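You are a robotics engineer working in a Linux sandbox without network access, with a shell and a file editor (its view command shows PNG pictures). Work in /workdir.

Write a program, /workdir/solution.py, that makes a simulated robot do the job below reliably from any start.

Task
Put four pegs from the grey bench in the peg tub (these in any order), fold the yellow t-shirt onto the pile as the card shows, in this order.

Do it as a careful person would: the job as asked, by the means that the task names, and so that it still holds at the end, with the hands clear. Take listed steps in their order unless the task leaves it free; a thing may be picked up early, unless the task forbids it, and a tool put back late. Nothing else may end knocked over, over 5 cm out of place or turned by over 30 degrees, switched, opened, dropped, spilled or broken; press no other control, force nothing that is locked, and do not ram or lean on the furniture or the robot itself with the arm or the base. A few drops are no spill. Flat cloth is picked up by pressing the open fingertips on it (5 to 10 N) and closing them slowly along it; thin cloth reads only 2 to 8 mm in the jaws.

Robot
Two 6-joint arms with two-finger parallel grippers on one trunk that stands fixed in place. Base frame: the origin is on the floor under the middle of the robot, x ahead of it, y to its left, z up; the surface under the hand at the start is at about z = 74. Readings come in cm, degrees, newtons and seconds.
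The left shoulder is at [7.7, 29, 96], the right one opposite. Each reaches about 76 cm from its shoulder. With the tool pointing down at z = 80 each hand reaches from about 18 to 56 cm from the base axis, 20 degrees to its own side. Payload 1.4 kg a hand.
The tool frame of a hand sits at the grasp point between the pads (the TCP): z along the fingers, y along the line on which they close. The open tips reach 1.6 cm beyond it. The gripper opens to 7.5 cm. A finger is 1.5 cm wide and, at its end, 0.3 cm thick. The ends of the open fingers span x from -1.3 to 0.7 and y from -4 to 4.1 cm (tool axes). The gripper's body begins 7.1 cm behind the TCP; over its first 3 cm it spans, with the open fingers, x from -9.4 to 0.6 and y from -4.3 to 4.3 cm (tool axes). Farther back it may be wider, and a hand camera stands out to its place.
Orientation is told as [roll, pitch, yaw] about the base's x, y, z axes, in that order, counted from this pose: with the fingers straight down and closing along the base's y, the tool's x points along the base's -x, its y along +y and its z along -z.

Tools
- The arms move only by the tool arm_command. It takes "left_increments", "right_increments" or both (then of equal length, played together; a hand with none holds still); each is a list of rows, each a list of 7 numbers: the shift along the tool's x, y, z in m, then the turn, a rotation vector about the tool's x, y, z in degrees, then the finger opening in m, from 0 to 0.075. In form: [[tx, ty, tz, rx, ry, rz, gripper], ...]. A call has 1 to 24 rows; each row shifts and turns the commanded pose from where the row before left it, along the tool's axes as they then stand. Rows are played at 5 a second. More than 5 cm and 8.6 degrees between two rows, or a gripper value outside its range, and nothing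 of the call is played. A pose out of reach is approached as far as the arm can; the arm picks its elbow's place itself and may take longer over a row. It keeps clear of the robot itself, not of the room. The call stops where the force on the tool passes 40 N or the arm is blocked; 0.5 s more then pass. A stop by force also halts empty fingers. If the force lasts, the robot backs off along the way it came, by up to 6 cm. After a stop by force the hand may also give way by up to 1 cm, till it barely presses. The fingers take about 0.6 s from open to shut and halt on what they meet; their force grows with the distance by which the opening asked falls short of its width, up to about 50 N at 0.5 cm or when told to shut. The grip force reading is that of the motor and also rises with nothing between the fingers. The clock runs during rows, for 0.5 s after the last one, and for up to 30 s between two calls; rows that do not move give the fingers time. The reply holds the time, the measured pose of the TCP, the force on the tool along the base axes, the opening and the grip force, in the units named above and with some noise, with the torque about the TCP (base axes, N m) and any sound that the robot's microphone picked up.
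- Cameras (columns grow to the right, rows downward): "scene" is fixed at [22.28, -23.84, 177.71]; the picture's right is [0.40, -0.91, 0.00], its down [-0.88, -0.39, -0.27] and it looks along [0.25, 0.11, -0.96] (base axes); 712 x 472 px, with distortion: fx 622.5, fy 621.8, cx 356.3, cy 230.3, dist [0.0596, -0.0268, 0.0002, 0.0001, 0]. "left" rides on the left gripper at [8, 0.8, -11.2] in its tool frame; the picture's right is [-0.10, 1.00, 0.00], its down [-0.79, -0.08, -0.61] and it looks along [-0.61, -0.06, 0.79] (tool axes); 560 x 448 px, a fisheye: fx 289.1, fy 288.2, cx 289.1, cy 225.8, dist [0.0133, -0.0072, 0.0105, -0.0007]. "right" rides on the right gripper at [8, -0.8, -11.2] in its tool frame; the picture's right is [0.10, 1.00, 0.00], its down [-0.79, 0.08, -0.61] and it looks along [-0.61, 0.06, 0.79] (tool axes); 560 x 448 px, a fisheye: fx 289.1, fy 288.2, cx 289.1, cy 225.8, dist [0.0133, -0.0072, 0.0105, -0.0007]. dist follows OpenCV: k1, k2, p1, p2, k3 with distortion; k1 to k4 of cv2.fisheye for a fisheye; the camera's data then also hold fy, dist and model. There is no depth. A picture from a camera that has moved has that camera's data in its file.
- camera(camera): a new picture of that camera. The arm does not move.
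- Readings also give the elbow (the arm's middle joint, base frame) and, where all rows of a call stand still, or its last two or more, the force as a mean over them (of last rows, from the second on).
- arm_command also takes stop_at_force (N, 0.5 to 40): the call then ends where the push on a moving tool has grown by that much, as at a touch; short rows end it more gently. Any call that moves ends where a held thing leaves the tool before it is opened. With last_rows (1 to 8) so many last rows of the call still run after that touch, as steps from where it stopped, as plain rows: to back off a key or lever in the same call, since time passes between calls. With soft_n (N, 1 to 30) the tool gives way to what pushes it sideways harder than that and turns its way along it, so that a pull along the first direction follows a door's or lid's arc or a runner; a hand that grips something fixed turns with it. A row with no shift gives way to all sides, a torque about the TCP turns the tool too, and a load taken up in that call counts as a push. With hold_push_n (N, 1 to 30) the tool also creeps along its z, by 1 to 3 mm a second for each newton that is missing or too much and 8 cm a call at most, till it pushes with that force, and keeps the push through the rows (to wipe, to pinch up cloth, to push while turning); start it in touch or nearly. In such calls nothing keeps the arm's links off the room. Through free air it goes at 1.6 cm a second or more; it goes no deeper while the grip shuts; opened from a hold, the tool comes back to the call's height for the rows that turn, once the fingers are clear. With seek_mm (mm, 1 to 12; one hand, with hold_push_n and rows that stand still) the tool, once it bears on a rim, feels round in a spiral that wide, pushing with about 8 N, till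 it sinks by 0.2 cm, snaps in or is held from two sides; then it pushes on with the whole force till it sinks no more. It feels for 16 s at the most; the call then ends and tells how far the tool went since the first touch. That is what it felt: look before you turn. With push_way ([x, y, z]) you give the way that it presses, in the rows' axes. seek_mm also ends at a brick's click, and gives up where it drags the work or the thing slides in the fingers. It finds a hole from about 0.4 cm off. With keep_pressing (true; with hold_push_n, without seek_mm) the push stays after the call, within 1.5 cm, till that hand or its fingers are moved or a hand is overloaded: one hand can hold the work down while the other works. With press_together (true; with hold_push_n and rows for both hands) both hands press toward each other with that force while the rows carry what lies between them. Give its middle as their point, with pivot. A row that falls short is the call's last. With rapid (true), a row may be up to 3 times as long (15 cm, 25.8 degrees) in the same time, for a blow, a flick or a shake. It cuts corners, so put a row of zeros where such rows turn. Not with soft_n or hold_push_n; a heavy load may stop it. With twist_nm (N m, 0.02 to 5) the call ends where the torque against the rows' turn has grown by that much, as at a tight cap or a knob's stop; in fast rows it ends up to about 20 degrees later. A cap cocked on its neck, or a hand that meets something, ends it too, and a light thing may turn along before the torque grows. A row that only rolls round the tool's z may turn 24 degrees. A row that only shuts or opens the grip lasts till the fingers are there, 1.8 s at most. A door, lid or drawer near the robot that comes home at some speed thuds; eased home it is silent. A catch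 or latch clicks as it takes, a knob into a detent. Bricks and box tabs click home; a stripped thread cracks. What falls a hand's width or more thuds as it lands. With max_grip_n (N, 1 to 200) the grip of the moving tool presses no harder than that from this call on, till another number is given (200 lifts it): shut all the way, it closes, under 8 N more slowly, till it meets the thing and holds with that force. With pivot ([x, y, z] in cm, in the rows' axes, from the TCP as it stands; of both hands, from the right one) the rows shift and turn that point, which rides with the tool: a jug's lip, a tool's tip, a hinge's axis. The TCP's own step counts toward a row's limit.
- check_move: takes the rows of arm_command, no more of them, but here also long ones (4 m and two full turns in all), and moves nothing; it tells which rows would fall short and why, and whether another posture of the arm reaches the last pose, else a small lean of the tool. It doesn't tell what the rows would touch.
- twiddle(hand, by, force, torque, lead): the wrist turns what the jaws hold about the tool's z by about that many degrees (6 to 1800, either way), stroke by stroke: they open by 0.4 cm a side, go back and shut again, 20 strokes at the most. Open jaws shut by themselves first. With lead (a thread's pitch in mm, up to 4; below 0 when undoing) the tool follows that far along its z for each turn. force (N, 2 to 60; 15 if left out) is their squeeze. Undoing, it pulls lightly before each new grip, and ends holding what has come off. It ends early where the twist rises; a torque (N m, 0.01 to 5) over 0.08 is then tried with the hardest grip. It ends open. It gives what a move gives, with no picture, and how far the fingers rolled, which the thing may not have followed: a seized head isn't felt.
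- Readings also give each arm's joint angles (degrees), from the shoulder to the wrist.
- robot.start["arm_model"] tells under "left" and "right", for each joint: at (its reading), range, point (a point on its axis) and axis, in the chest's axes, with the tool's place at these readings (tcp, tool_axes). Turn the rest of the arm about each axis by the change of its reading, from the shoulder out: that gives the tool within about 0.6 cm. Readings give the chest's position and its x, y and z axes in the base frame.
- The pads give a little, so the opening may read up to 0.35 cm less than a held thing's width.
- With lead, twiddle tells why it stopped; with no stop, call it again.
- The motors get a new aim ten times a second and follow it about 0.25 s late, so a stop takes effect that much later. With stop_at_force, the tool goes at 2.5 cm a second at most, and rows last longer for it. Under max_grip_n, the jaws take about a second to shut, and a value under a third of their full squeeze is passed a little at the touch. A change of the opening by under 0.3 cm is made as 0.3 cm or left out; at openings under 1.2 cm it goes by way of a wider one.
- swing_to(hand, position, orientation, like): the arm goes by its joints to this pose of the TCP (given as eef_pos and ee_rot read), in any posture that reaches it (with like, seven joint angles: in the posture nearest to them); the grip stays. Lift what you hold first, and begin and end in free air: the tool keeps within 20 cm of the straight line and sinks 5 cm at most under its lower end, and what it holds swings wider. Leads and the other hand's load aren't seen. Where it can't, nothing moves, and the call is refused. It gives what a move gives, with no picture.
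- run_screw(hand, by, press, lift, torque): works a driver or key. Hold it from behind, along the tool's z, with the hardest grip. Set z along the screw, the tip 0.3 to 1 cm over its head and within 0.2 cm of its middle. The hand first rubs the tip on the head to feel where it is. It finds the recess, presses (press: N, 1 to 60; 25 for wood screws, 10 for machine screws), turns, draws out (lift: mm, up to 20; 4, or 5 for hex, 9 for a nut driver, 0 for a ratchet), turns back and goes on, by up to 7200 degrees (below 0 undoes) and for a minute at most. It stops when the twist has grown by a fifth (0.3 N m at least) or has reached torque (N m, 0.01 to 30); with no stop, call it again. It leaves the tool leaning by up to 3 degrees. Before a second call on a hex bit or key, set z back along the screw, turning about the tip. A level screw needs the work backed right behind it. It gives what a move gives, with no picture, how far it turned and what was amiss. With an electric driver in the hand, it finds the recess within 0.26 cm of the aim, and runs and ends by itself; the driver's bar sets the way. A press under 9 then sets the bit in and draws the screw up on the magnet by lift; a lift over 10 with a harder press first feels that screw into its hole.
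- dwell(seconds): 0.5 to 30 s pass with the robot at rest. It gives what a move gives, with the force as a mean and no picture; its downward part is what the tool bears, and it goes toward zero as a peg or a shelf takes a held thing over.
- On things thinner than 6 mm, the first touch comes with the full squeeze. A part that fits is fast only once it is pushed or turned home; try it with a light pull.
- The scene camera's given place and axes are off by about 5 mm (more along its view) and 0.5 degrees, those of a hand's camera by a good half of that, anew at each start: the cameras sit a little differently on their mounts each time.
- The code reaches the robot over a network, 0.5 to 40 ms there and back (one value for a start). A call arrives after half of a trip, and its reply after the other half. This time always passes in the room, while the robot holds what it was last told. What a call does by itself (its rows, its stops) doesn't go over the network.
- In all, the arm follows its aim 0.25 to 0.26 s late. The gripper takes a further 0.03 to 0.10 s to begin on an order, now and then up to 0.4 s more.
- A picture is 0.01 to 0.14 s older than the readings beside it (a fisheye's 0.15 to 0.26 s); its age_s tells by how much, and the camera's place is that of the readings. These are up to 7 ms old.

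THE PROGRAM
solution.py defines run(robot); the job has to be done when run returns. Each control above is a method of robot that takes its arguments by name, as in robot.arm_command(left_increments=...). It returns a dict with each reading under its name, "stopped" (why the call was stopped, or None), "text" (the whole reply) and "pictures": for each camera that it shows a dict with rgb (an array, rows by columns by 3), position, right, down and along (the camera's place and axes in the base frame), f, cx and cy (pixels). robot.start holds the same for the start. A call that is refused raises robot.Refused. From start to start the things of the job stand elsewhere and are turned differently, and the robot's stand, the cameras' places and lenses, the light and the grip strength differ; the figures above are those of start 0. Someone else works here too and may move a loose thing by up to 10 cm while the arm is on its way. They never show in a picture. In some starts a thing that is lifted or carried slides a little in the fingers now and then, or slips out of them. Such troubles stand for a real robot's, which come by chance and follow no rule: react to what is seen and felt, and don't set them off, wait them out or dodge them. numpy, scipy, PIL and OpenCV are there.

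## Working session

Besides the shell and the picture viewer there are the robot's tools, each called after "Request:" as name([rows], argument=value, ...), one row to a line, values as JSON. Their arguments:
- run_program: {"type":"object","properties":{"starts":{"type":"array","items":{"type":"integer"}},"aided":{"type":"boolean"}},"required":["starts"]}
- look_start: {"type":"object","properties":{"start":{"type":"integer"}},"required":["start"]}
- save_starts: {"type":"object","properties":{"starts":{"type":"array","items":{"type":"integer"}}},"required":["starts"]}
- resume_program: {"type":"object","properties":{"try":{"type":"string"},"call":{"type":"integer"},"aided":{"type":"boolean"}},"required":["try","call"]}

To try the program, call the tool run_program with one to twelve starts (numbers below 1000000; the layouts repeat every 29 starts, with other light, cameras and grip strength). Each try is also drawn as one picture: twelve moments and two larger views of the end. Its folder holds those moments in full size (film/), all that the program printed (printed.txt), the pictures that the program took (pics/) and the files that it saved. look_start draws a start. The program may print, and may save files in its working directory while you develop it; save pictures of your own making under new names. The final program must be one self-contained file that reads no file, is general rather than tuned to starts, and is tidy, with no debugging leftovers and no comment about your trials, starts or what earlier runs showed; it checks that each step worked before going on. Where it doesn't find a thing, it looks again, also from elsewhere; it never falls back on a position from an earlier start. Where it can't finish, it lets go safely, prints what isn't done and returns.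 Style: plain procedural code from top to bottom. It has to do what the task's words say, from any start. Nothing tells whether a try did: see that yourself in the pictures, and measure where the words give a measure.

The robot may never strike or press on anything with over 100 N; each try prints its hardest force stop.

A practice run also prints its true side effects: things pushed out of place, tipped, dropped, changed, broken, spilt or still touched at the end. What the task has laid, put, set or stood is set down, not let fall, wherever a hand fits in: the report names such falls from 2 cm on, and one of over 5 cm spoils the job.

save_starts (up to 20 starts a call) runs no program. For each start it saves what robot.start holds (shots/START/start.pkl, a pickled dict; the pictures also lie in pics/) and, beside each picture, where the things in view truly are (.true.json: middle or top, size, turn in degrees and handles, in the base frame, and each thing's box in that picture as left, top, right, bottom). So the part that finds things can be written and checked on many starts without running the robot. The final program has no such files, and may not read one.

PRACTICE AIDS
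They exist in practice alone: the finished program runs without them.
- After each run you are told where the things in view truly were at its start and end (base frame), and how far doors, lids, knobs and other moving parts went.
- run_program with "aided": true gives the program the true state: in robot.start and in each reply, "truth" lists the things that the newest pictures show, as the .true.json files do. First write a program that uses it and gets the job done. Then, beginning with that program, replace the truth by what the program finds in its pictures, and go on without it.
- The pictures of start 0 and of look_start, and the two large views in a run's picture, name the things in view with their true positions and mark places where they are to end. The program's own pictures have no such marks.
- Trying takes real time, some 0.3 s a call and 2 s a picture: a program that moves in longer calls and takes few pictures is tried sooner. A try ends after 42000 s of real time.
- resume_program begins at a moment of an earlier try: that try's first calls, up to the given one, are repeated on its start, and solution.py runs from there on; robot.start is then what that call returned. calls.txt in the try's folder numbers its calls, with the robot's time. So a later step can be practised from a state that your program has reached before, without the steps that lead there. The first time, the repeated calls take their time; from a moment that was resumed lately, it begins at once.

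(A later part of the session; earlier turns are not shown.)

```bash
cd /workdir && cat src/a_core.py src/b_sight.py
```

```text
"""Put four pegs in the tub, then fold the yellow t-shirt onto the pile as the card shows.

Lengths are in cm and angles in degrees, in the base frame. Arm postures are six joint angles.
"""
import itertools
from contextlib import suppress

import cv2
import numpy as np
from scipy import ndimage, optimize
from scipy.spatial.transform import Rotation

HANDS = ("left", "right")
OTHER = {"left": "right", "right": "left"}
BASE = {"left": np.array([6.0, 30.0, 96.0]), "right": np.array([6.0, -30.0, 96.0])}
PLATE = np.array([16.7, 44.0, 86.0])
JOINT_LOW = np.array([-140.0, -80.0, 18.0, -85.0, 8.0, -115.0])
JOINT_HIGH = np.array([140.0, 112.0, 170.0, 84.0, 172.0, 115.0])
TUCKED = np.array([0.0, 92.0, 76.0, 90.0, 0.0])
ALL_ROUND = np.arange(-180, 180, 5.0)
UP = np.array([0.0, 0.0, 1.0])
DOWN = np.diag([-1.0, 1.0, -1.0])
BENCH = 74.0
PEG_SEEN = BENCH + 1.0
TUB_HEIGHT = 4.5
TUB_RADIUS = 5.6
TUB_SEEN = BENCH + 3.6
PILE_SEEN = BENCH + 3.5
CARD_SLOPE = 2.7
PEGS = 4
PEG_OPENING = 3.6
LENGTH, BREADTH = 43.5, 30.6
FOLDED = np.array([22.0, 18.0])
SETTLING = 0.45
PINCH = 3.5
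THICK = 0.45
PRESS = 0.65
HEM_SHIFT = 36.5
AT_HEM, AT_SLEEVE = 7.4, 8.35
DRAG_PRESS = 1.0
DRAG_FORCE = 9.0
WIDE = 7.4
MOST_LAYS = 56
FOLD_TRIES = 4
STACK_TRIES = 3

# What the hand hides in the picture of its own camera.
SHUT_FINGERS = np.array([[284, 184], [306, 184], [372, 285], [384, 322], [425, 332], [425, 448], [150, 448],
                         [150, 332], [200, 322], [214, 285]])
OPEN_FINGERS = np.array([[205, 170], [390, 165], [505, 305], [480, 448], [110, 448], [95, 315]])

# Top views of the bench are images on this grid: rows run toward the robot, columns to its right.
CELL = 0.25
GRID_X, GRID_Y = np.meshgrid(np.arange(100, -25, -CELL), np.arange(75, -100, -CELL), indexing="ij")
GRID = np.stack([GRID_X, GRID_Y], -1)

# Balls that cover the hand (tool frame) and the arm as they are, and as the robot keeps them off its other arm.
HAND_BALLS = np.array([[-1.5, 2.5, -3], [-1.5, -2.5, -3], [-7.5, 2.5, -9], [-7.5, -2.5, -9], [-1.5, 2.5, -9],
                       [-1.5, -2.5, -9], [8.3, 0, -11.6], [3.5, 0, -12], [-4.45, 0, -13]])
BALL_RADII = np.array([2.0] * 8 + [4.5] * 10)
ZONE_BALLS = np.array([[-1, 4.8, -1.2], [-1, -4.8, -1.2], [-9.6, 6.4, -8.9], [-9.6, -6.4, -8.9], [-0.6, 6.7, -10.4],
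                       [-0.6, -6.7, -10.4], [-4.4, 3.6, -17.8], [-4.4, -3.6, -17.8], [8.9, 0, -13], [-8.4, 0, -19.8]])
ZONE_RADII = np.array([1.5, 1.5, 1.6, 1.6, 1.3, 1.3, 3.2, 3.2, 1.9, 4.6, 2.9, 5.7, 4.8, 4.8, 4.8, 9, 6, 5, 5])
ON_ROBOT = 3

# Places and turns of the pile for which its way home is worked out, its rim, and how the hand may lean to push it.
PILE_PLACES = np.moveaxis(np.mgrid[-6:76:2, -88:8:2, -60:61:6], 0, -1).astype(float)
PILE_RIM = np.array(list(itertools.product((-11, 0, 11), (-9, 0, 9))), float)
PUSH_LEANS = np.stack([np.linspace(-22, -43, 8), np.linspace(46, 60, 8)])

state = {}


class Trouble(Exception):
    """A step could not be planned or did not work."""


# ---------------------------------------------------------------- geometry

def vec(*values):
    return np.array(values, float)


def norm(v):
    return np.linalg.norm(v, axis=-1)


def unit(angle):
    return np.stack([np.cos(np.radians(angle)), np.sin(np.radians(angle))], -1)


def heading(v):
    return np.degrees(np.arctan2(v[..., 1], v[..., 0]))


def wrap(angle, period=360):
    return (angle + period / 2) % period - period / 2


def short_of(room, margin):
    return np.clip(margin - room, 0, None)


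def at(xy, z):
    """Points with these ground positions and heights."""
    xy, z = np.broadcast_arrays(np.asarray(xy, float), np.asarray(z, float)[..., None])
    return np.concatenate([xy, z[..., :1]], -1)


def turned(rotvec):
    rotvec = np.asarray(rotvec, float)
    return Rotation.from_rotvec(rotvec.reshape(-1, 3), degrees=True).as_matrix().reshape(rotvec.shape + (3,))


def placed(shape, origin, angle):
    """A flat shape, its first axis turned to this angle and its origin put there; one for each origin."""
    origin, angle = np.asarray(origin)[..., None, :], np.asarray(angle)[..., None]
    return origin + shape[:, :1] * unit(angle) + shape[:, 1:] * unit(angle + 90)


def cell(xy):
    row = np.clip(np.rint((GRID_X[0, 0] - xy[..., 0]) / CELL), 0, GRID_X.shape[0] - 1)
    column = np.clip(np.rint((GRID_Y[0, 0] - xy[..., 1]) / CELL), 0, GRID_X.shape[1] - 1)
    return np.nan_to_num(row).astype(int), np.nan_to_num(column).astype(int)


def depth(mask):
    """For each cell, how far it lies inside the mask; below zero outside of it."""
    inside = cv2.distanceTransform(mask.astype(np.uint8), cv2.DIST_L2, 5)
    outside = cv2.distanceTransform((~mask).astype(np.uint8), cv2.DIST_L2, 5)
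    return np.clip(np.where(mask, inside - 0.5, 0.5 - outside) * CELL, -200, 200)


def opened(mask, radius):
    return depth(depth(mask) > radius) > -radius


def closed(mask, radius):
    return depth(depth(mask) > -radius) > radius


def patches(mask, least):
    """The connected parts of a mask with at least this area, the largest first."""
    count, labels, stats, _ = cv2.connectedComponentsWithStats(mask.astype(np.uint8))
    order = sorted(range(1, count), key=lambda k: -stats[k, 4])
    return [labels == k for k in order if stats[k, 4] * CELL ** 2 >= least]


# ---------------------------------------------------------------- the arms

def tool(yaw, tilt=0.0, toward=None):
    """Tool axes: fingers down, turned by yaw, then tilted so that they point toward that heading."""
    yaw, tilt, toward = np.broadcast_arrays(yaw, tilt, yaw if toward is None else toward)
    return turned(at(unit(toward - 90.0), 0) * tilt[..., None]) @ turned(UP * yaw[..., None]) @ DOWN


def bearing(hand, xy):
    return heading(np.asarray(xy)[..., :2] - BASE[hand][:2])


def chain(hand, joints):
    """TCP, tool axes and the places of shoulder, elbow, wrist and last joint."""
    base, shoulder, elbow, pitch, swing, roll = np.moveaxis(np.radians(joints), -1, 0)[..., None]
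    out = np.concatenate([np.cos(base), np.sin(base), 0 * base], -1)
    side = np.cross(UP, out)
    upper, fore, link = (out * np.sin(t) + UP * np.cos(t)
                         for t in (shoulder, shoulder + elbow - 0.2402, shoulder + elbow + pitch))
    places = [BASE[hand] + 2 * out]
    for length, way in ((26.4, upper), (25.22, fore), (7.41, link)):
        places.append(places[-1] + length * way)
    z = link * np.sin(swing) + side * np.cos(swing)
    x = np.cross(side, link)
    x = x * np.cos(roll) + np.cross(z, x) * np.sin(roll)
    return places[-1] + 16.6 * z + 4.45 * x, np.stack([x, np.cross(z, x), z], -1), places


def pose_of(hand, joints):
    return chain(hand, joints)[:2]


def solve(hand, tcp, axes, limited=True):
    """The joints that give this pose; NaN where there are none."""
    x, z = axes[..., 0], axes[..., 2]
    last = tcp - 16.6 * z - 4.45 * x - BASE[hand]
    base = heading(last)
    out, side = at(unit(base), 0), at(unit(base + 90), 0)
    pitch = np.arctan2((z * out).sum(-1), z[..., 2]) % (2 * np.pi)
    far = (last * out).sum(-1) - 2 - 7.41 * np.sin(pitch)
    high = last[..., 2] - 7.41 * np.cos(pitch)
    bend = np.arccos(np.clip((far ** 2 + high ** 2 - 26.4 ** 2 - 25.22 ** 2) / (2 * 26.4 * 25.22), -1, 1))
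    shoulder = np.arctan2(far, high) - np.arctan2(25.22 * np.sin(bend), 26.4 + 25.22 * np.cos(bend))
    unrolled = np.cross(side, out * np.sin(pitch)[..., None] + UP * np.cos(pitch)[..., None])
    roll = np.arctan2((x * np.cross(z, unrolled)).sum(-1), (x * unrolled).sum(-1))
    swing = np.arccos(np.clip((z * side).sum(-1), -1, 1))
    joints = np.degrees(np.stack([np.radians(base), shoulder, bend + 0.2402, pitch - shoulder - bend - 0.2402,
                                  swing, roll], -1))
    if limited:
        motors = joints - state["offsets"][hand]
        beyond = (np.minimum(motors, joints) < JOINT_LOW) | (np.maximum(motors, joints) > JOINT_HIGH)
        stretched = (bend < 0.2) | (motors[..., 2] < state["straightest"][hand])
        joints[beyond.any(-1) | stretched | (motors[..., 2] - motors[..., 1] > 175)] = np.nan
    return joints


def balls(hand, joints, cover=HAND_BALLS):
    """Middles of the balls that cover a hand and its arm."""
    tcp, axes, (shoulder, elbow, wrist, last) = chain(hand, joints)
    arm = [last, wrist] + [wrist + (elbow - wrist) * k for k in (0.25, 0.5, 0.75, 1)]
    arm += [elbow + (shoulder - elbow) * k for k in (0.33, 0.67, 1)]
    return np.concatenate([tcp[..., None, :] + cover @ np.swapaxes(axes, -1, -2), np.stack(arm, -2)], -2)


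def on_plate(points):
    """Whether these places are over the robot's own top plate."""
    return (points[..., 0] < PLATE[0]) & (abs(points[..., 1]) < PLATE[1])


def set_heights(heights):
    """Keep a map of how high things stand, widened for each size of ball."""
    heights = np.where(on_plate(GRID), np.maximum(heights, PLATE[2] + 1.5), heights)
    state["heights"] = {}
    for radius in set(BALL_RADII):
        disc = cv2.getStructuringElement(cv2.MORPH_ELLIPSE, (2 * int(radius / CELL) + 1,) * 2)
        state["heights"][radius] = cv2.dilate(heights.astype(np.float32), disc)


def headroom(hand, joints):
    """How far the hand and arm, but for the fingertips, stay above everything; below zero if out of reach."""
    middles = balls(hand, joints)
    room = [middles[..., k, 2] - radius - state["heights"][radius][cell(middles[..., k, :])]
            for k, radius in enumerate(BALL_RADII[:-ON_ROBOT])]
    as_read = balls(hand, joints - state["offsets"][hand], ZONE_BALLS)[..., :-ON_ROBOT, :]
    as_read[..., 1] = abs(as_read[..., 1])
    off_plate = (norm(np.maximum(as_read - PLATE, 0)) - ZONE_RADII[:-ON_ROBOT]).min(-1)
    return np.nan_to_num(np.minimum(np.min(room, 0), 4 * (off_plate - 0.7)), nan=-99)


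def leeway(hand, joints, other=None):
    """How far the whole hand and arm stay off everything, the other arm included."""
    other = aim_joints(OTHER[hand]) if other is None else other
    tcp = pose_of(hand, joints)[0]
    tips = tcp[..., 2] - 2.6 - state["heights"][4.5][cell(tcp)]
    apart = gap({hand: joints, OTHER[hand]: other}) - 2.5
    return np.nan_to_num(np.min([headroom(hand, joints), tips, apart], 0), nan=-99)


def gap(joints):
    """How far the two arms stay apart, both truly and by their motors' readings."""
    gaps = []
    for read in (0, 1):
        left, right = (balls(hand, joints[hand] - read * state["offsets"][hand], ZONE_BALLS) for hand in HANDS)
        apart = norm(left[..., :, None, :] - right[..., None, :, :]) - ZONE_RADII - ZONE_RADII[:, None]
        gaps.append(apart.min((-1, -2)) + 2 * (1 - read))
    return np.nan_to_num(np.minimum(*gaps), nan=-99)


def postures(hand, tcp, yaw, margin=0.3):
    """For each point, joints that put the TCP there, as upright and as near to this yaw as they can; else NaN."""
    tilts = np.r_[np.arange(0, 50, 3.0), np.arange(50, 111, 6.0), -8, -16, -24, 10, 20, 30, 40, 50]
    inward = np.arange(len(tilts)) >= len(tilts) - 5
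    facing = bearing(hand, tcp)[..., None]
    roll = np.clip(wrap(np.asarray(yaw)[..., None] - facing), -105, 105)
    joints = solve(hand, tcp[..., None, :], tool(facing + roll, tilts, np.where(inward, 180, facing)))
    cost = np.where(headroom(hand, joints) > margin, abs(tilts) + 2 * short_of(joints[..., 2], 30), np.inf)
    best = np.take_along_axis(joints, cost.argmin(-1)[..., None, None], -2)[..., 0, :]
    return np.where(np.isfinite(cost.min(-1))[..., None], best, np.nan)


def tip_drop(axes, opening):
    """How far the lowest fingertip is under the TCP."""
    x, y, z = np.moveaxis(axes[..., 2, :], -1, 0)
    return np.maximum(0.8 * x, -0.7 * x) + abs(y) * (opening / 2 + 0.2) - 1.6 * z


def choices(*options):
    """Every combination of these options, as one flat array for each."""
    return [grid.ravel().astype(float) for grid in np.meshgrid(*options)]


def read_pose(hand):
    reply = state["reply"]
    axes = Rotation.from_euler("xyz", reply[hand + "_ee_rot"], degrees=True).as_matrix() @ DOWN
    return vec(*reply[hand + "_eef_pos"]), axes


def read_joints(hand):
    """Where the joints truly are."""
    return solve(hand, *read_pose(hand), limited=False) + state["offsets"][hand]


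def aim_joints(hand):
    """Where the joints were last told to be."""
    return solve(hand, *state["aim"][hand], limited=False) + state["offsets"][hand]


def aim_point(hand):
    return pose_of(hand, aim_joints(hand))[0]


def lag(hand):
    """How far the TCP stays off its aim."""
    return pose_of(hand, read_joints(hand))[0] - aim_point(hand)


def width(hand):
    return state["reply"][hand + "_width"]


def bears(hand):
    """The upward force that is read on a hand, the joints' friction included."""
    return state["reply"][hand + "_wrist_force"][2]


def holds(hand):
    return width(hand) > 0.05 and state["opening"][hand] == 0


# ---------------------------------------------------------------- moving

def between(ways, shares):
    """Postures at these places along a list of postures, counted in steps of the list."""
    return np.stack([np.interp(shares, np.arange(len(ways)), joint) for joint in np.transpose(ways)], -1)


def paced(ways, step):
    """Rows of postures for each hand that follow its way at an even speed, the hands in step."""
    count = len(next(iter(ways.values()))) - 1
    shares = np.linspace(0, count, 30 * count + 1)
    effort = np.full(len(shares) - 1, 1e-6)
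    for hand, way in ways.items():
        tcp, axes = pose_of(hand, between(way, shares))
        turn = Rotation.from_matrix(np.swapaxes(axes[:-1], 1, 2) @ axes[1:]).magnitude()
        effort = np.max([effort, norm(np.diff(tcp, axis=0)) / step, np.degrees(turn) / 7.9], 0)
    total = np.concatenate([[0], np.cumsum(effort)])
    shares = np.interp(np.linspace(0, total[-1], int(np.ceil(total[-1])) + 1)[1:], total, shares)
    return {hand: between(way, shares) for hand, way in ways.items()}


def move(*legs, step=4.6, opening=None, rest=0, **options):
    """Play legs of {hand: postures to pass}, with the fingers going to this opening, then rest some rows."""
    ways = {hand: [aim_joints(hand)] for hand in legs[0]}
    for leg in legs:
        for hand, rows in paced({h: [ways[h][-1], *leg[h]] for h in leg}, step).items():
            ways[hand] += list(rows)
    ways = {hand: np.array(way[1:] + way[-1:] * rest) for hand, way in ways.items()}
    if opening is not None:
        state["opening"].update(dict.fromkeys(ways, opening))
    while len(next(iter(ways.values()))):
        rows = {hand + "_increments": rows_through(hand, way[:24]) for hand, way in ways.items()}
        ways = {hand: way[24:] for hand, way in ways.items()}
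        reply = state["reply"] = state["robot"].arm_command(**rows, **options)
        if reply["stopped"] or "out of reach" in reply["text"]:
            log("STOP", reply["stopped"], [l for l in reply["text"].split("\n") if "reach" in l], *map(aim_joints, ways))  #dev
            state["adrift"] |= set(ways)
            if reply["stopped"] or max(norm(lag(hand)) for hand in ways) > 3.5:
< truncated lines 356-437 >
...d):
    return np.r_[60 if hand == "left" else -75, TUCKED]


def travel(goals, opening=None, rest=0):
    """Take the hands to these postures one after the other, by way of their parking places if need be."""
    free = sorted((hand for hand in HANDS if not holds(hand)), key=lambda hand: hand in goals)
    aside = [[(hand, parked(hand)) for hand in hands] for count in range(3)
             for hands in itertools.permutations(free, count)]
    stops = 0
    for first, then in itertools.product(aside, itertools.permutations(goals.items())):
        for hand in sorted(state["adrift"]):
            anchor(hand)
        places, trips = {hand: aim_joints(hand) for hand in HANDS}, []
        for hand, goal in first + list(then):
            trips.append(route(hand, places[hand], goal, places[OTHER[hand]]))
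            places[hand] = goal
            if trips[-1] is None:
                break
        else:
            with suppress(Trouble):
                for legs in trips:
                    move(*legs, opening=opening if list(legs[0])[0] in goals else None, rest=rest)
                return
            stops += 1
            if stops == 3:
                break
    raise Trouble("there is no clear way for the hands")


def rise(hands, height):
    """Lift these hands straight up, as far as they can go."""
    goals = {}
    for hand in hands:
        lifts = (raised(hand, aim_joints(hand), height * share) for share in (1, 0.6, 0.3))
        goals[hand] = [next((lift for lift in lifts if lift is not None), aim_joints(hand))]
    with suppress(Trouble):
        move(goals)


def park(hand):
    """Take a hand out of the way, to its own side."""
    if abs(parked(hand) - aim_joints(hand)).max() > 8:
        travel({hand: parked(hand)})


def wake(robot):
    state.clear()
    state.update(robot=robot, reply=robot.start, offsets={}, skew={}, tint={}, mount={}, adrift=set(), lays=0)
    state.update(misses=dict.fromkeys(HANDS, 0), straightest=dict.fromkeys(HANDS, 25.0))
    for hand in HANDS:
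        state["offsets"][hand], state["skew"][hand], state["tint"][hand] = np.zeros(6), np.zeros(3), np.zeros(3)
        tcp, axes = read_pose(hand)
        picture = robot.start["pictures"][hand]
        state["mount"][hand] = (picture["position"] - tcp) @ axes, axes.T @ frame_of(picture)
    state["aim"] = {hand: read_pose(hand) for hand in HANDS}
    state["opening"] = {hand: min(width(hand), 7.5) for hand in HANDS}
    far = np.min([norm(GRID - BASE[hand][:2]) for hand in HANDS], 0)
    set_heights(np.clip(BENCH + CARD_SLOPE * np.maximum(far - 54, GRID_X - 58), BENCH + 7, BENCH + 27))


# ---------------------------------------------------------------- seeing

def frame_of(picture):
    return np.stack([picture["right"], picture["down"], picture["along"]], 1)


def snapshot(hand):
    """A picture from a hand once it has come to rest, with the motor angles at which it was taken."""
    for _ in range(8):
        before = read_pose(hand)[0]
        state["reply"] = state["robot"].dwell(seconds=0.5)
        if norm(read_pose(hand)[0] - before) < 0.08:
            break
    if norm(lag(hand)) > 1.8:
        log("lagging", hand, lag(hand), aim_joints(hand), read_joints(hand))  #dev
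        state["adrift"].add(hand)
    reply = state["robot"].camera(camera=hand)
    state["truth"] = reply.get("truth")  #dev
    picture = reply["pictures"][hand]
    place, frame = state["mount"][hand]
    axes = frame_of(picture) @ frame.T
    motors = solve(hand, picture["position"] - axes @ place, axes, limited=False)
    hidden = SHUT_FINGERS if width(hand) < 1.2 else OPEN_FINGERS
    view = dict(picture, hand=hand, motors=motors, hidden=hidden, other=read_joints(OTHER[hand]))
    state.setdefault("views", []).append(dict(view, rgb=None, truth=state["truth"], ncall=CALLS[0]))  #dev
    return view


def lens(view):
    """Where the camera truly was, and its axes."""
    hand = view["hand"]
    tcp, axes = pose_of(hand, view["motors"] + state["offsets"][hand])
    place, frame = state["mount"][hand]
    return tcp + axes @ place, axes @ frame @ turned(state["skew"][hand])


def pixels(view, points):
    place, frame = lens(view)
    local = (points - place) @ frame
    side = norm(local[..., :2]) + 1e-9
    angle = np.minimum(np.arctan2(side, local[..., 2]), 1.3)
    spread = angle * np.polyval([*view["dist"][::-1], 1], angle ** 2)
    return local[..., :2] * (spread / side)[..., None] * (view["f"], view["fy"]) + (view["cx"], view["cy"])


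def clear_field(view):
    """The part of a picture that shows the room and not the robot."""
    clear = np.zeros(view["rgb"].shape[:2], np.uint8)
    cv2.circle(clear, (int(view["cx"]), int(view["cy"])), int(view["f"] * 1.04), 1, -1)
    cv2.fillPoly(clear, [view["hidden"]], 0)
    middles = balls(OTHER[view["hand"]], view["other"])
    for pixel, size in zip(pixels(view, middles), (BALL_RADII + 3) / norm(middles - lens(view)[0])):
        cv2.circle(clear, tuple(pixel.astype(int).tolist()), int(min(size, 1) * view["f"]), 0, -1)
    return cv2.erode(clear, np.ones((5, 5)), borderValue=0)


def is_grey(colours):
    red, green, blue = np.moveaxis(colours, -1, 0)
    return (abs(red - blue) < 0.11) & (abs(red - green) < 0.075)


def top_view(view, z):
    """A picture laid on the grid at this height, and how well each cell is seen.

    The colours are logarithms, with the bench at zero. Highlights are stretched, as the camera clips them.
    """
    place = lens(view)[0]
    points = at(GRID, z)
    where = pixels(view, points).astype(np.float32)
    colours = cv2.remap(view["rgb"].astype(np.float32), where, None, cv2.INTER_LINEAR)
    colours = np.log(colours + 8 * np.maximum(colours - 244, 0) + 4)
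    colours = cv2.GaussianBlur(colours, (0, 0), 0.6) - state["tint"][view["hand"]]
    over_plate = place + (points - place) * (place[2] - PLATE[2]) / (place[2] - z)
    seen = (cv2.remap(clear_field(view), where, None, cv2.INTER_NEAREST) > 0) & ~on_plate(over_plate)
    distance = norm(points - place)
    quality = seen * (place[2] - z) / distance * (30 / np.maximum(distance, 30)) ** 2
    grey = colours[is_grey(colours) & (quality > 0.15), 1]
    return colours - (np.percentile(grey, 40) if len(grey) else np.log(130)), quality


def mosaic(views, z):
    """One top view made of the best parts of several pictures."""
    colours, quality = top_view(views[0], z)
    for view in views[1:]:
        more, better = top_view(view, z)
        colours = np.where((better > quality)[..., None], more, colours)
        quality = np.maximum(quality, better)
    return colours, quality


def coloured(colours, name):
    red, green, blue = np.moveaxis(colours, -1, 0)
    if name == "red":
        return (red - green > 0.7) & (red - blue > 0.7)
    if name == "yellow":
        return (green - blue > 0.5) & (red > green) & (red - green < 0.6)
    if name == "green":
        return (green - red > 0.25) & (green > blue - 0.05)
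    if name == "wood":
        return (red - blue > 0.26) & (red - green < 0.5) & (red > -0.7)
    return is_grey(colours) & (abs(green) < 0.3)


def outline(mask):
    contours = cv2.findContours(mask.astype(np.uint8), cv2.RETR_EXTERNAL, cv2.CHAIN_APPROX_NONE)[0]
    columns, rows = max(contours, key=len)[:, 0].T
    return GRID[rows, columns]


def covered(corners):
    """The cells inside the convex outline of these points."""
    rows, columns = cell(corners)
    hull = cv2.convexHull(np.stack([columns, rows], 1).astype(np.int32))
    return cv2.fillPoly(np.zeros(GRID_X.shape, np.uint8), [hull], 1) > 0


def box_of(mask):
    """Middle, heading of the long side, length and breadth of the smallest rectangle round a mask."""
    middle, sides, angle = cv2.minAreaRect(outline(mask).astype(np.float32))
    return vec(*middle), angle + 90 * (sides[1] > sides[0]), max(sides) + CELL, min(sides) + CELL


def rim_of(mask, near=0.5, far=2.0):
    """The cells just round a mask."""
    return depth(mask).clip(-far, -near) == depth(mask)


def whole(mask, quality):
    return quality[rim_of(mask, 0, 0.6)].min() > 0.05


def find_tub(view):
    """The middle of the red tub, if this picture shows all of it."""
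    colours, quality = top_view(view, TUB_SEEN)
    for patch in patches(closed(coloured(colours, "red") & (quality > 0), 3), 55)[:1]:
        inside = depth(covered(outline(patch)))
        if 4.3 < inside.max() < 7 and whole(patch, quality):
            return GRID[inside > inside.max() - 0.3].mean(0)


def find_sail(view, z=PILE_SEEN):
    """The top shirt of the pile and the middle of the white sail printed on it, if this picture shows the sail."""
    colours, quality = top_view(view, z)
    for patch in patches(coloured(colours, "green") & (quality > 0), 120):
        top = opened(ndimage.binary_fill_holes(closed(patch, 2.5)), 1)
        sail = (depth(top) > 0.5) & (colours[..., 0] > 0.1) & (abs(colours[..., 0] - colours[..., 2]) < 0.2)
        if top.sum() * CELL ** 2 < 600 and 18 < sail.sum() * CELL ** 2 < 65 and whole(closed(sail, 1), quality):
            return top, GRID[sail].mean(0)


def slab_of(points):
    """Middle and heading of a patch, and how far its length and breadth are off a peg's."""
    spreads, ways = np.linalg.eigh(np.cov(points.T))
    return points.mean(0), heading(ways[:, 1]), abs(np.sqrt(12 * spreads) - (2.0, 7.9))


def find_pegs(view, pairs=False):
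    """Middle and heading of each peg that lies on the bench in this picture: by itself, or else against another."""
    colours, quality = top_view(view, PEG_SEEN)
    pegs = []
    cloth = depth(state["shirt"] if pairs else opened(coloured(colours, "yellow"), 1.2)) > -0.5
    for patch in patches(closed(coloured(colours, "wood") & ~cloth & (quality > 0), 0.4), 26 if pairs else 6):
        if patch.sum() * CELL ** 2 > (55 if pairs else 26) or not whole(patch, quality):
            continue
        points = GRID[patch]
        slabs = [slab_of(points)]
        if pairs:
            along = points @ unit(np.arange(0, 180, 10)).T
            halves = [half for share in (44, 50, 56) for half in (along > np.percentile(along, share, axis=0)).T]
            slabs = min(([slab_of(points[half]), slab_of(points[~half])] for half in halves),
                        key=lambda pair: norm(np.r_[pair[0][2], pair[1][2]]))
        bare = (is_grey(colours) | cloth & (not pairs))[rim_of(patch)].mean()
        if bare > (0.75 if pairs else 0.55) and all((off < (1.3, 1.6)).all() for _, _, off in slabs):
            pegs += [(middle, angle) for middle, angle, _ in slabs]
    return pegs


def viewpoint(hand, target, height, roll=0.0, least_tilt=0.0):
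    """A posture with the TCP at this height whose camera has the target in its clear field."""
    facing = bearing(hand, target)
    axes = tool(facing + roll, np.arange(least_tilt, 71, 5.0), facing)
    sight, place = axes @ vec(-0.2, 0, 0.98), axes @ state["mount"][hand][0]
    joints = solve(hand, at(target, BENCH) - sight * (BENCH - height - place[:, 2:]) / sight[:, 2:] - place, axes)
    joints = joints[leeway(hand, joints) > 2]
    return joints[0] if len(joints) else None


def look_from(hand, joints):
    travel({hand: joints}, opening=0, rest=2)
    return snapshot(hand)


# ---------------------------------------------------------------- getting to know the bench and the arms

def learn_tint(views):
    """Take the bench round the tub and the shirt for grey."""
    found = []
    for view in views:
        colours, quality = top_view(view, BENCH)
        for patch in patches((coloured(colours, "red") | coloured(colours, "yellow")) & (quality > 0.12), 50):
            found.append(np.median(colours[rim_of(patch, 2, 8) & (quality > 0)], 0))
    found = [tint - tint[1] for tint in found if abs(tint - tint[1]).max() < 0.27]
    if found:
        state["tint"][views[0]["hand"]] += np.median(found, 0)
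    return bool(found)


def sight_lines(views):
    """Match the pegs, the tub and the sail between pictures: their places, and each picture's rays to them."""
    sightings = []
    for view in views:
        tub, sail = find_tub(view), find_sail(view)
        points = [at(middle, PEG_SEEN) for middle, _ in find_pegs(view)]
        points += [] if tub is None else [at(tub, TUB_SEEN)]
        sightings.append((view, np.reshape(points, (-1, 3)), None if sail is None else at(sail[1], PILE_SEEN)))
    sails = [sail for _, _, sail in sightings if sail is not None]
    counts = np.array([len(points) for _, points, _ in sightings])
    if (counts > 1).sum() < 4 or not sails:
        raise Trouble("the pegs, the tub and the pile were not seen well enough")
    marks = sightings[np.where(counts > 5, 0, counts).argmax()][1]
    lines = []
    for view, points, sail in sightings:
        matches = [] if sail is None else [(sail, len(marks))]
        if len(points) > 1:
            shifts = (marks[:, None] - points).reshape(-1, 3) * (1, 1, 0)
            misses = norm((marks[:, None] - points - shifts[:, None, None]) * (1, 1, 9))
            misses = misses[(misses.min(1).clip(0, 3).sum(1) + 0.1 * norm(shifts)).argmin()]
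            matches += [(point, miss.argmin()) for point, miss in zip(points, misses.T) if miss.min() < 2.5]
        if matches:
            place, frame = lens(view)
            lines.append((view, (np.array([m[0] for m in matches]) - place) @ frame, [m[1] for m in matches]))
    return np.vstack([marks, np.median(sails, 0)]), lines


def calibrate(views):
    """Find the errors of the joints and cameras that make all pictures agree; give the sail's place."""
    marks, lines = sight_lines(views)
    blur = np.where(marks[:, 2] == TUB_SEEN, 0.018, 0.008)
    usual = np.r_[0, TUCKED]

    def misfit(guess):
        for hand, errors in zip(HANDS, guess[:18].reshape(2, 9)):
            state["offsets"][hand], state["skew"][hand] = errors[:6].copy(), errors[6:].copy()
        places = guess[18:].reshape(-1, 3)
        misses = [guess[:18] / np.tile([2.5] * 6 + [0.5, 0.2, 0.2], 2),
                  (places - marks)[:, 2] / np.where(marks[:, 2] == PEG_SEEN, 0.02, 0.5)]
        misses += [(pose_of(hand, usual + state["offsets"][hand])[0] - pose_of(hand, usual)[0]) / 0.7 for hand in HANDS]
        for view, rays, which in lines:
            place, frame = lens(view)
            rays = rays @ frame.T
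            miss = place + rays * (places[which, 2:] - place[2]) / rays[:, 2:] - places[which]
            miss = miss[:, :2] / (blur[which] * norm(rays) ** 2 / -rays[:, 2])[:, None]
            misses.append((miss / (1 + norm(miss)[:, None] ** 2 / 6) ** 0.4).ravel())
        return np.concatenate(misses)

    fit = optimize.least_squares(misfit, np.r_[np.zeros(18), marks.ravel()], max_nfev=40)
    log("calibrated", len(lines), np.median(abs(misfit(fit.x))), fit.x[:18], fit.x[-3:])  #dev
    misfit(fit.x)
    for hand in HANDS:
        state["straightest"][hand] += 1.4 * np.clip(state["offsets"][hand][1:4].sum(), 0, 9)
    return fit.x[-3:]
```

```bash
cd /workdir && sed -n 350,440p src/a_core.py; cat src/c_bench.py
```

```text
        ways = {hand: way[24:] for hand, way in ways.items()}
        reply = state["reply"] = state["robot"].arm_command(**rows, **options)
        if reply["stopped"] or "out of reach" in reply["text"]:
            log("STOP", reply["stopped"], [l for l in reply["text"].split("\n") if "reach" in l], *map(aim_joints, ways))  #dev
            state["adrift"] |= set(ways)
            if reply["stopped"] or max(norm(lag(hand)) for hand in ways) > 3.5:
                take_stock()
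                raise Trouble(reply["stopped"] or "a move fell short")


def take_stock():
    """After a stop, go on from where the hands are. An arm near full stretch reads false forces: keep it more bent."""
    for hand in HANDS:
        state["aim"][hand] = read_pose(hand)
        elbow = solve(hand, *read_pose(hand), limited=False)[2]
        if elbow < 38:
            state["straightest"][hand] = max(state["straightest"][hand], elbow + 3)
    state["adrift"] = set(HANDS)


def rows_through(hand, way):
    """The rows that take a hand from its aim through these postures, the last of which becomes its aim."""
    rows = []
    for goal in zip(*pose_of(hand, way - state["offsets"][hand])):
        (tcp, axes), state["aim"][hand] = state["aim"][hand], goal
        turn = Rotation.from_matrix(axes.T @ goal[1]).as_rotvec(degrees=True)
        rows.append(np.r_[(goal[0] - tcp) @ axes / 100, turn, state["opening"][hand] / 100].tolist())
    return rows


def anchor(hand):
    """Tell a hand its aim outright, as rows that fall short leave the robot with another aim than the program's."""
    tcp, axes = state["aim"][hand]
    angles = Rotation.from_matrix(axes @ DOWN).as_euler("xyz", degrees=True)
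    try:
        state["reply"] = state["robot"].swing_to(hand=hand, position=tcp.tolist(), orientation=angles.tolist(),
                                                 like=list(state["reply"][hand + "_joint angles"]))
        state["adrift"].discard(hand)
    except state["robot"].Refused:
        state["aim"][hand] = read_pose(hand)
    log("anchor", hand, hand in state["adrift"], lag(hand))  #dev


def grip(hands, opening, rest=0, **options):
    move({hand: [aim_joints(hand)] for hand in hands}, opening=opening, rest=rest, **options)


def tilted(hand, tcp, axes):
    """The joints for these poses, with the tool tilted outward as far as it must be; NaN where that does not help."""
    tilts = turned(at(unit(bearing(hand, tcp) - 90), 0)[..., None, :] * np.arange(0, 60, 2.0)[:, None])
    options = solve(hand, tcp[..., None, :], tilts @ axes[..., None, :, :])
    first = np.isnan(options[..., 0]).argmin(-1)
    return np.take_along_axis(options, first[..., None, None], -2)[..., 0, :]


def raised(hand, joints, rise):
    """The posture that much straight above this one; None if there is none."""
    tcp, axes = pose_of(hand, joints)
    joints = tilted(hand, tcp + UP * rise, axes)
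    return None if np.isnan(joints[0]) else joints


def route(hand, start, goal, other):
    """Legs of a way between two postures that is clear of the room and of the other arm; None if there is none."""
    ends = [pose_of(hand, joints)[0] for joints in (start, goal)]
    tucked = [np.r_[joints[0], TUCKED] for joints in (start, goal)]
    best = -np.inf, None
    for height, detour in itertools.product((0, 83, 88, 95), ([], tucked, tucked[:1], tucked[1:])):
        lifts = [raised(hand, joints, max(0, height - tcp[2])) for joints, tcp in zip((start, goal), ends)]
        if any(lift is None for lift in lifts):
            continue
        rooms = leeway(hand, between([lifts[0], *detour, lifts[1]], np.linspace(0, len(detour) + 1, 60)), other)
        room = (rooms + short_of(rooms[0], 0).clip(0, 6) * np.interp(np.arange(60), (8, 24), (1, 0))).min()
        if room > best[0] + 0.3:
            best = room, [lifts[0]], detour + [lifts[1]], [goal]
        if best[0] > 1.5:
            break
    if best[0] < min(0, gap({hand: start, OTHER[hand]: other}) - 2.5) - 0.5:
        return None
    legs = []
    for leg in best[1:]:
        if abs(leg[-1] - start).max() > 0.01 or len(leg) > 1:
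            legs.append({hand: leg})
        start = leg[-1]
    return legs or [{hand: [goal]}]


def parked(hand):
    return np.r_[60 if hand == "left" else -75, TUCKED]


def learn_bench(views):
    """Map where the bench is, and how high the card stands on it."""
    colours, quality = mosaic(views, BENCH)
    bare = (coloured(colours, "bench") | coloured(colours, "yellow")) & (quality > 0.02)
    bare = patches(closed(opened(closed(bare, 0.3), 1.5), 3), 1000)
    if not bare:
        raise Trouble("the bench was not made out")
    state["card"] = np.zeros(GRID_X.shape)
    printed = is_grey(colours) & (abs(colours[..., 1]) > 0.3) & (quality > 0.02) & (norm(GRID) > 45)
    shirts = closed(opened(coloured(colours, "yellow") | coloured(colours, "green"), 2.5), 3)
    for card in patches(closed(opened(closed(printed & (depth(shirts) < -1.5), 2.5), 3), 8), 300)[:1]:
        inward = heading(GRID[card].mean(0)) + np.arange(-25, 46)
        front = np.percentile(GRID[card][::5] @ unit(inward).T, 0.5, axis=0) + np.arange(-1, 8, CELL)[:, None]
        feet = placed(np.stack(choices(0, np.arange(-90, 90)), 1), front[..., None] * unit(inward), inward)
        behind, before = (card[cell(feet + side * unit(inward)[:, None])].sum(-1) for side in (0.6, -0.6))
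        row, column = np.unravel_index((behind - before).argmax(), front.shape)
        behind = GRID @ unit(inward[column]) - front[row, column]
        state["card"] = np.clip(CARD_SLOPE * behind, 0, 28) * (depth(card) > -2)
    state["bench"] = ndimage.binary_fill_holes(bare[0]) & (state["card"] == 0)


def find_pile(view):
    """Middle and collar's heading, length and breadth of the pile's top shirt, if this picture shows its full size.

    The points of its collar stand out beyond the outline that is found.
    """
    found = find_sail(view, state["pile_top"])
    if found:
        middle, angle, length, breadth = box_of(found[0])
        log("pile", middle, angle, length, breadth)  #dev
        if 20 < length < 23.5 and 16.6 < breadth < 19.5:
            angle = wrap(angle + 180 * ((found[1] - middle) @ unit(angle) > 0))
            return np.r_[middle + 0.3 * unit(angle), angle, length, breadth]


def map_things(clothes=1):
    """Bring the maps of heights, with or without the clothes, and of the bench's free places up to date."""
    middle, (angle, length, breadth) = state["pile"][:2], state["pile"][2:]
    along, across = (abs((GRID - middle) @ unit(angle + turn)) for turn in (0, 90))
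    pile = (along < length / 2 + 1) & (across < breadth / 2 + 1)
    tub = norm(GRID - state["tub"]) < TUB_RADIUS + 0.5
    set_heights(BENCH + np.max([state["card"], tub * TUB_HEIGHT, clothes * pile * (state["pile_top"] - BENCH),
                                clothes * state["shirt"] * state["heap"]], 0))
    state["free_of_tub"] = depth(state["bench"] & ~pile)
    state["free"] = depth(state["bench"] & ~pile & ~tub)
    state["obstacles"] = -depth(pile | (state["card"] > 0))


def sweep(hand, facings):
    """Pictures of the bench from a near and a far place in each of these directions."""
    park(OTHER[hand])
    stands = [tilted(hand, at(BASE[hand][:2] + far * unit(facing), z), tool(facing, tilt))
              for facing in facings for far, z, tilt in ((25, 103, 6), (46, 101, 20))]
    return [look_from(hand, joints) for joints in stands if leeway(hand, joints) > 0]


def views_of(hand, target, stands):
    """Pictures of a place, taken one at a time from each (height, roll, tilt) that the hand can take."""
    park(OTHER[hand])
    for stand in stands:
        joints = viewpoint(hand, target, *stand)
        if joints is not None:
            yield look_from(hand, joints)


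def nearest_hand(xy):
    return min(HANDS, key=lambda hand: norm(xy - BASE[hand][:2]))


def seek(hand, find, place, what):
    """Look at a place, from elsewhere if need be, till this finder sees its thing."""
    for view in views_of(hand, place, ((96, 0, 0), (104, 0, 0), (98, 50, 0), (98, -50, 0), (112, 0, 20))):
        found = find(view)
        if found is not None:
            return found
    raise Trouble(f"{what} was not found")


def sails_in(views):
    return [found[1] for found in map(find_sail, views) if found]


def get_to_know():
    """Survey the bench, calibrate the arms, find the tub, the pile and the shirt; give the pictures taken."""
    views = []
    for hand, facings, more in (("right", (-50, -5, 40), (70,)), ("left", (5, -40), (45, -70))):
        seen = sweep(hand, facings)
        if not learn_tint(seen):
            seen += sweep(hand, more)
            if not learn_tint(seen):
                raise Trouble("the bench was not found")
        views += seen
    sails = sails_in(views)
    if not sails or min(sail[0] for sail in sails) < 25:
        views += sweep("right", (-90,))
        sails = sails_in(views)
    pegs = [middle for view in views for middle, _ in find_pegs(view)]
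    if not sails or not pegs:
        raise Trouble("the pile and the pegs were not both found")

    stands = ((100, 0, 0), (90, 70, 0), (100, 50, 15), (108, 0, 30), (100, -50, 15), (90, -70, 0), (88, 0, 20))
    close = []
    for hand in HANDS:
        close += views_of(hand, np.median(pegs, 0), stands)
        learn_tint([view for view in views + close if view["hand"] == hand])
    over_pile = list(views_of(nearest_hand(sails[0]), np.median(sails, 0), stands))
    sail = calibrate(views + close + over_pile)
    learn_bench(views)

    colours, quality = mosaic(views, BENCH + 2)
    near_bench = (depth(closed(state["bench"], 12)) > 0) & (state["card"] == 0) & (quality > 0.05)
    tub, shirt = (patches(coloured(colours, name) & near_bench, 50) for name in ("red", "yellow"))
    if not tub or not shirt:
        raise Trouble("the tub and the shirt were not both found")
    place = GRID[tub[0]].mean(0)
    state["bench"] |= (depth(tub[0]) > -4) & (state["card"] == 0)
    state.update(shirt=shirt[0], heap=6, pile_top=sail[2])
    piles = [pile for pile in map(find_pile, over_pile) if pile is not None]
    state["pile"] = np.median(piles, 0) if piles else seek(nearest_hand(sail[:2]), find_pile, sail[:2], "the pile")
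    state["tub"] = seek(nearest_hand(place), find_tub, place, "the tub")
    map_things()
    return views + close
```

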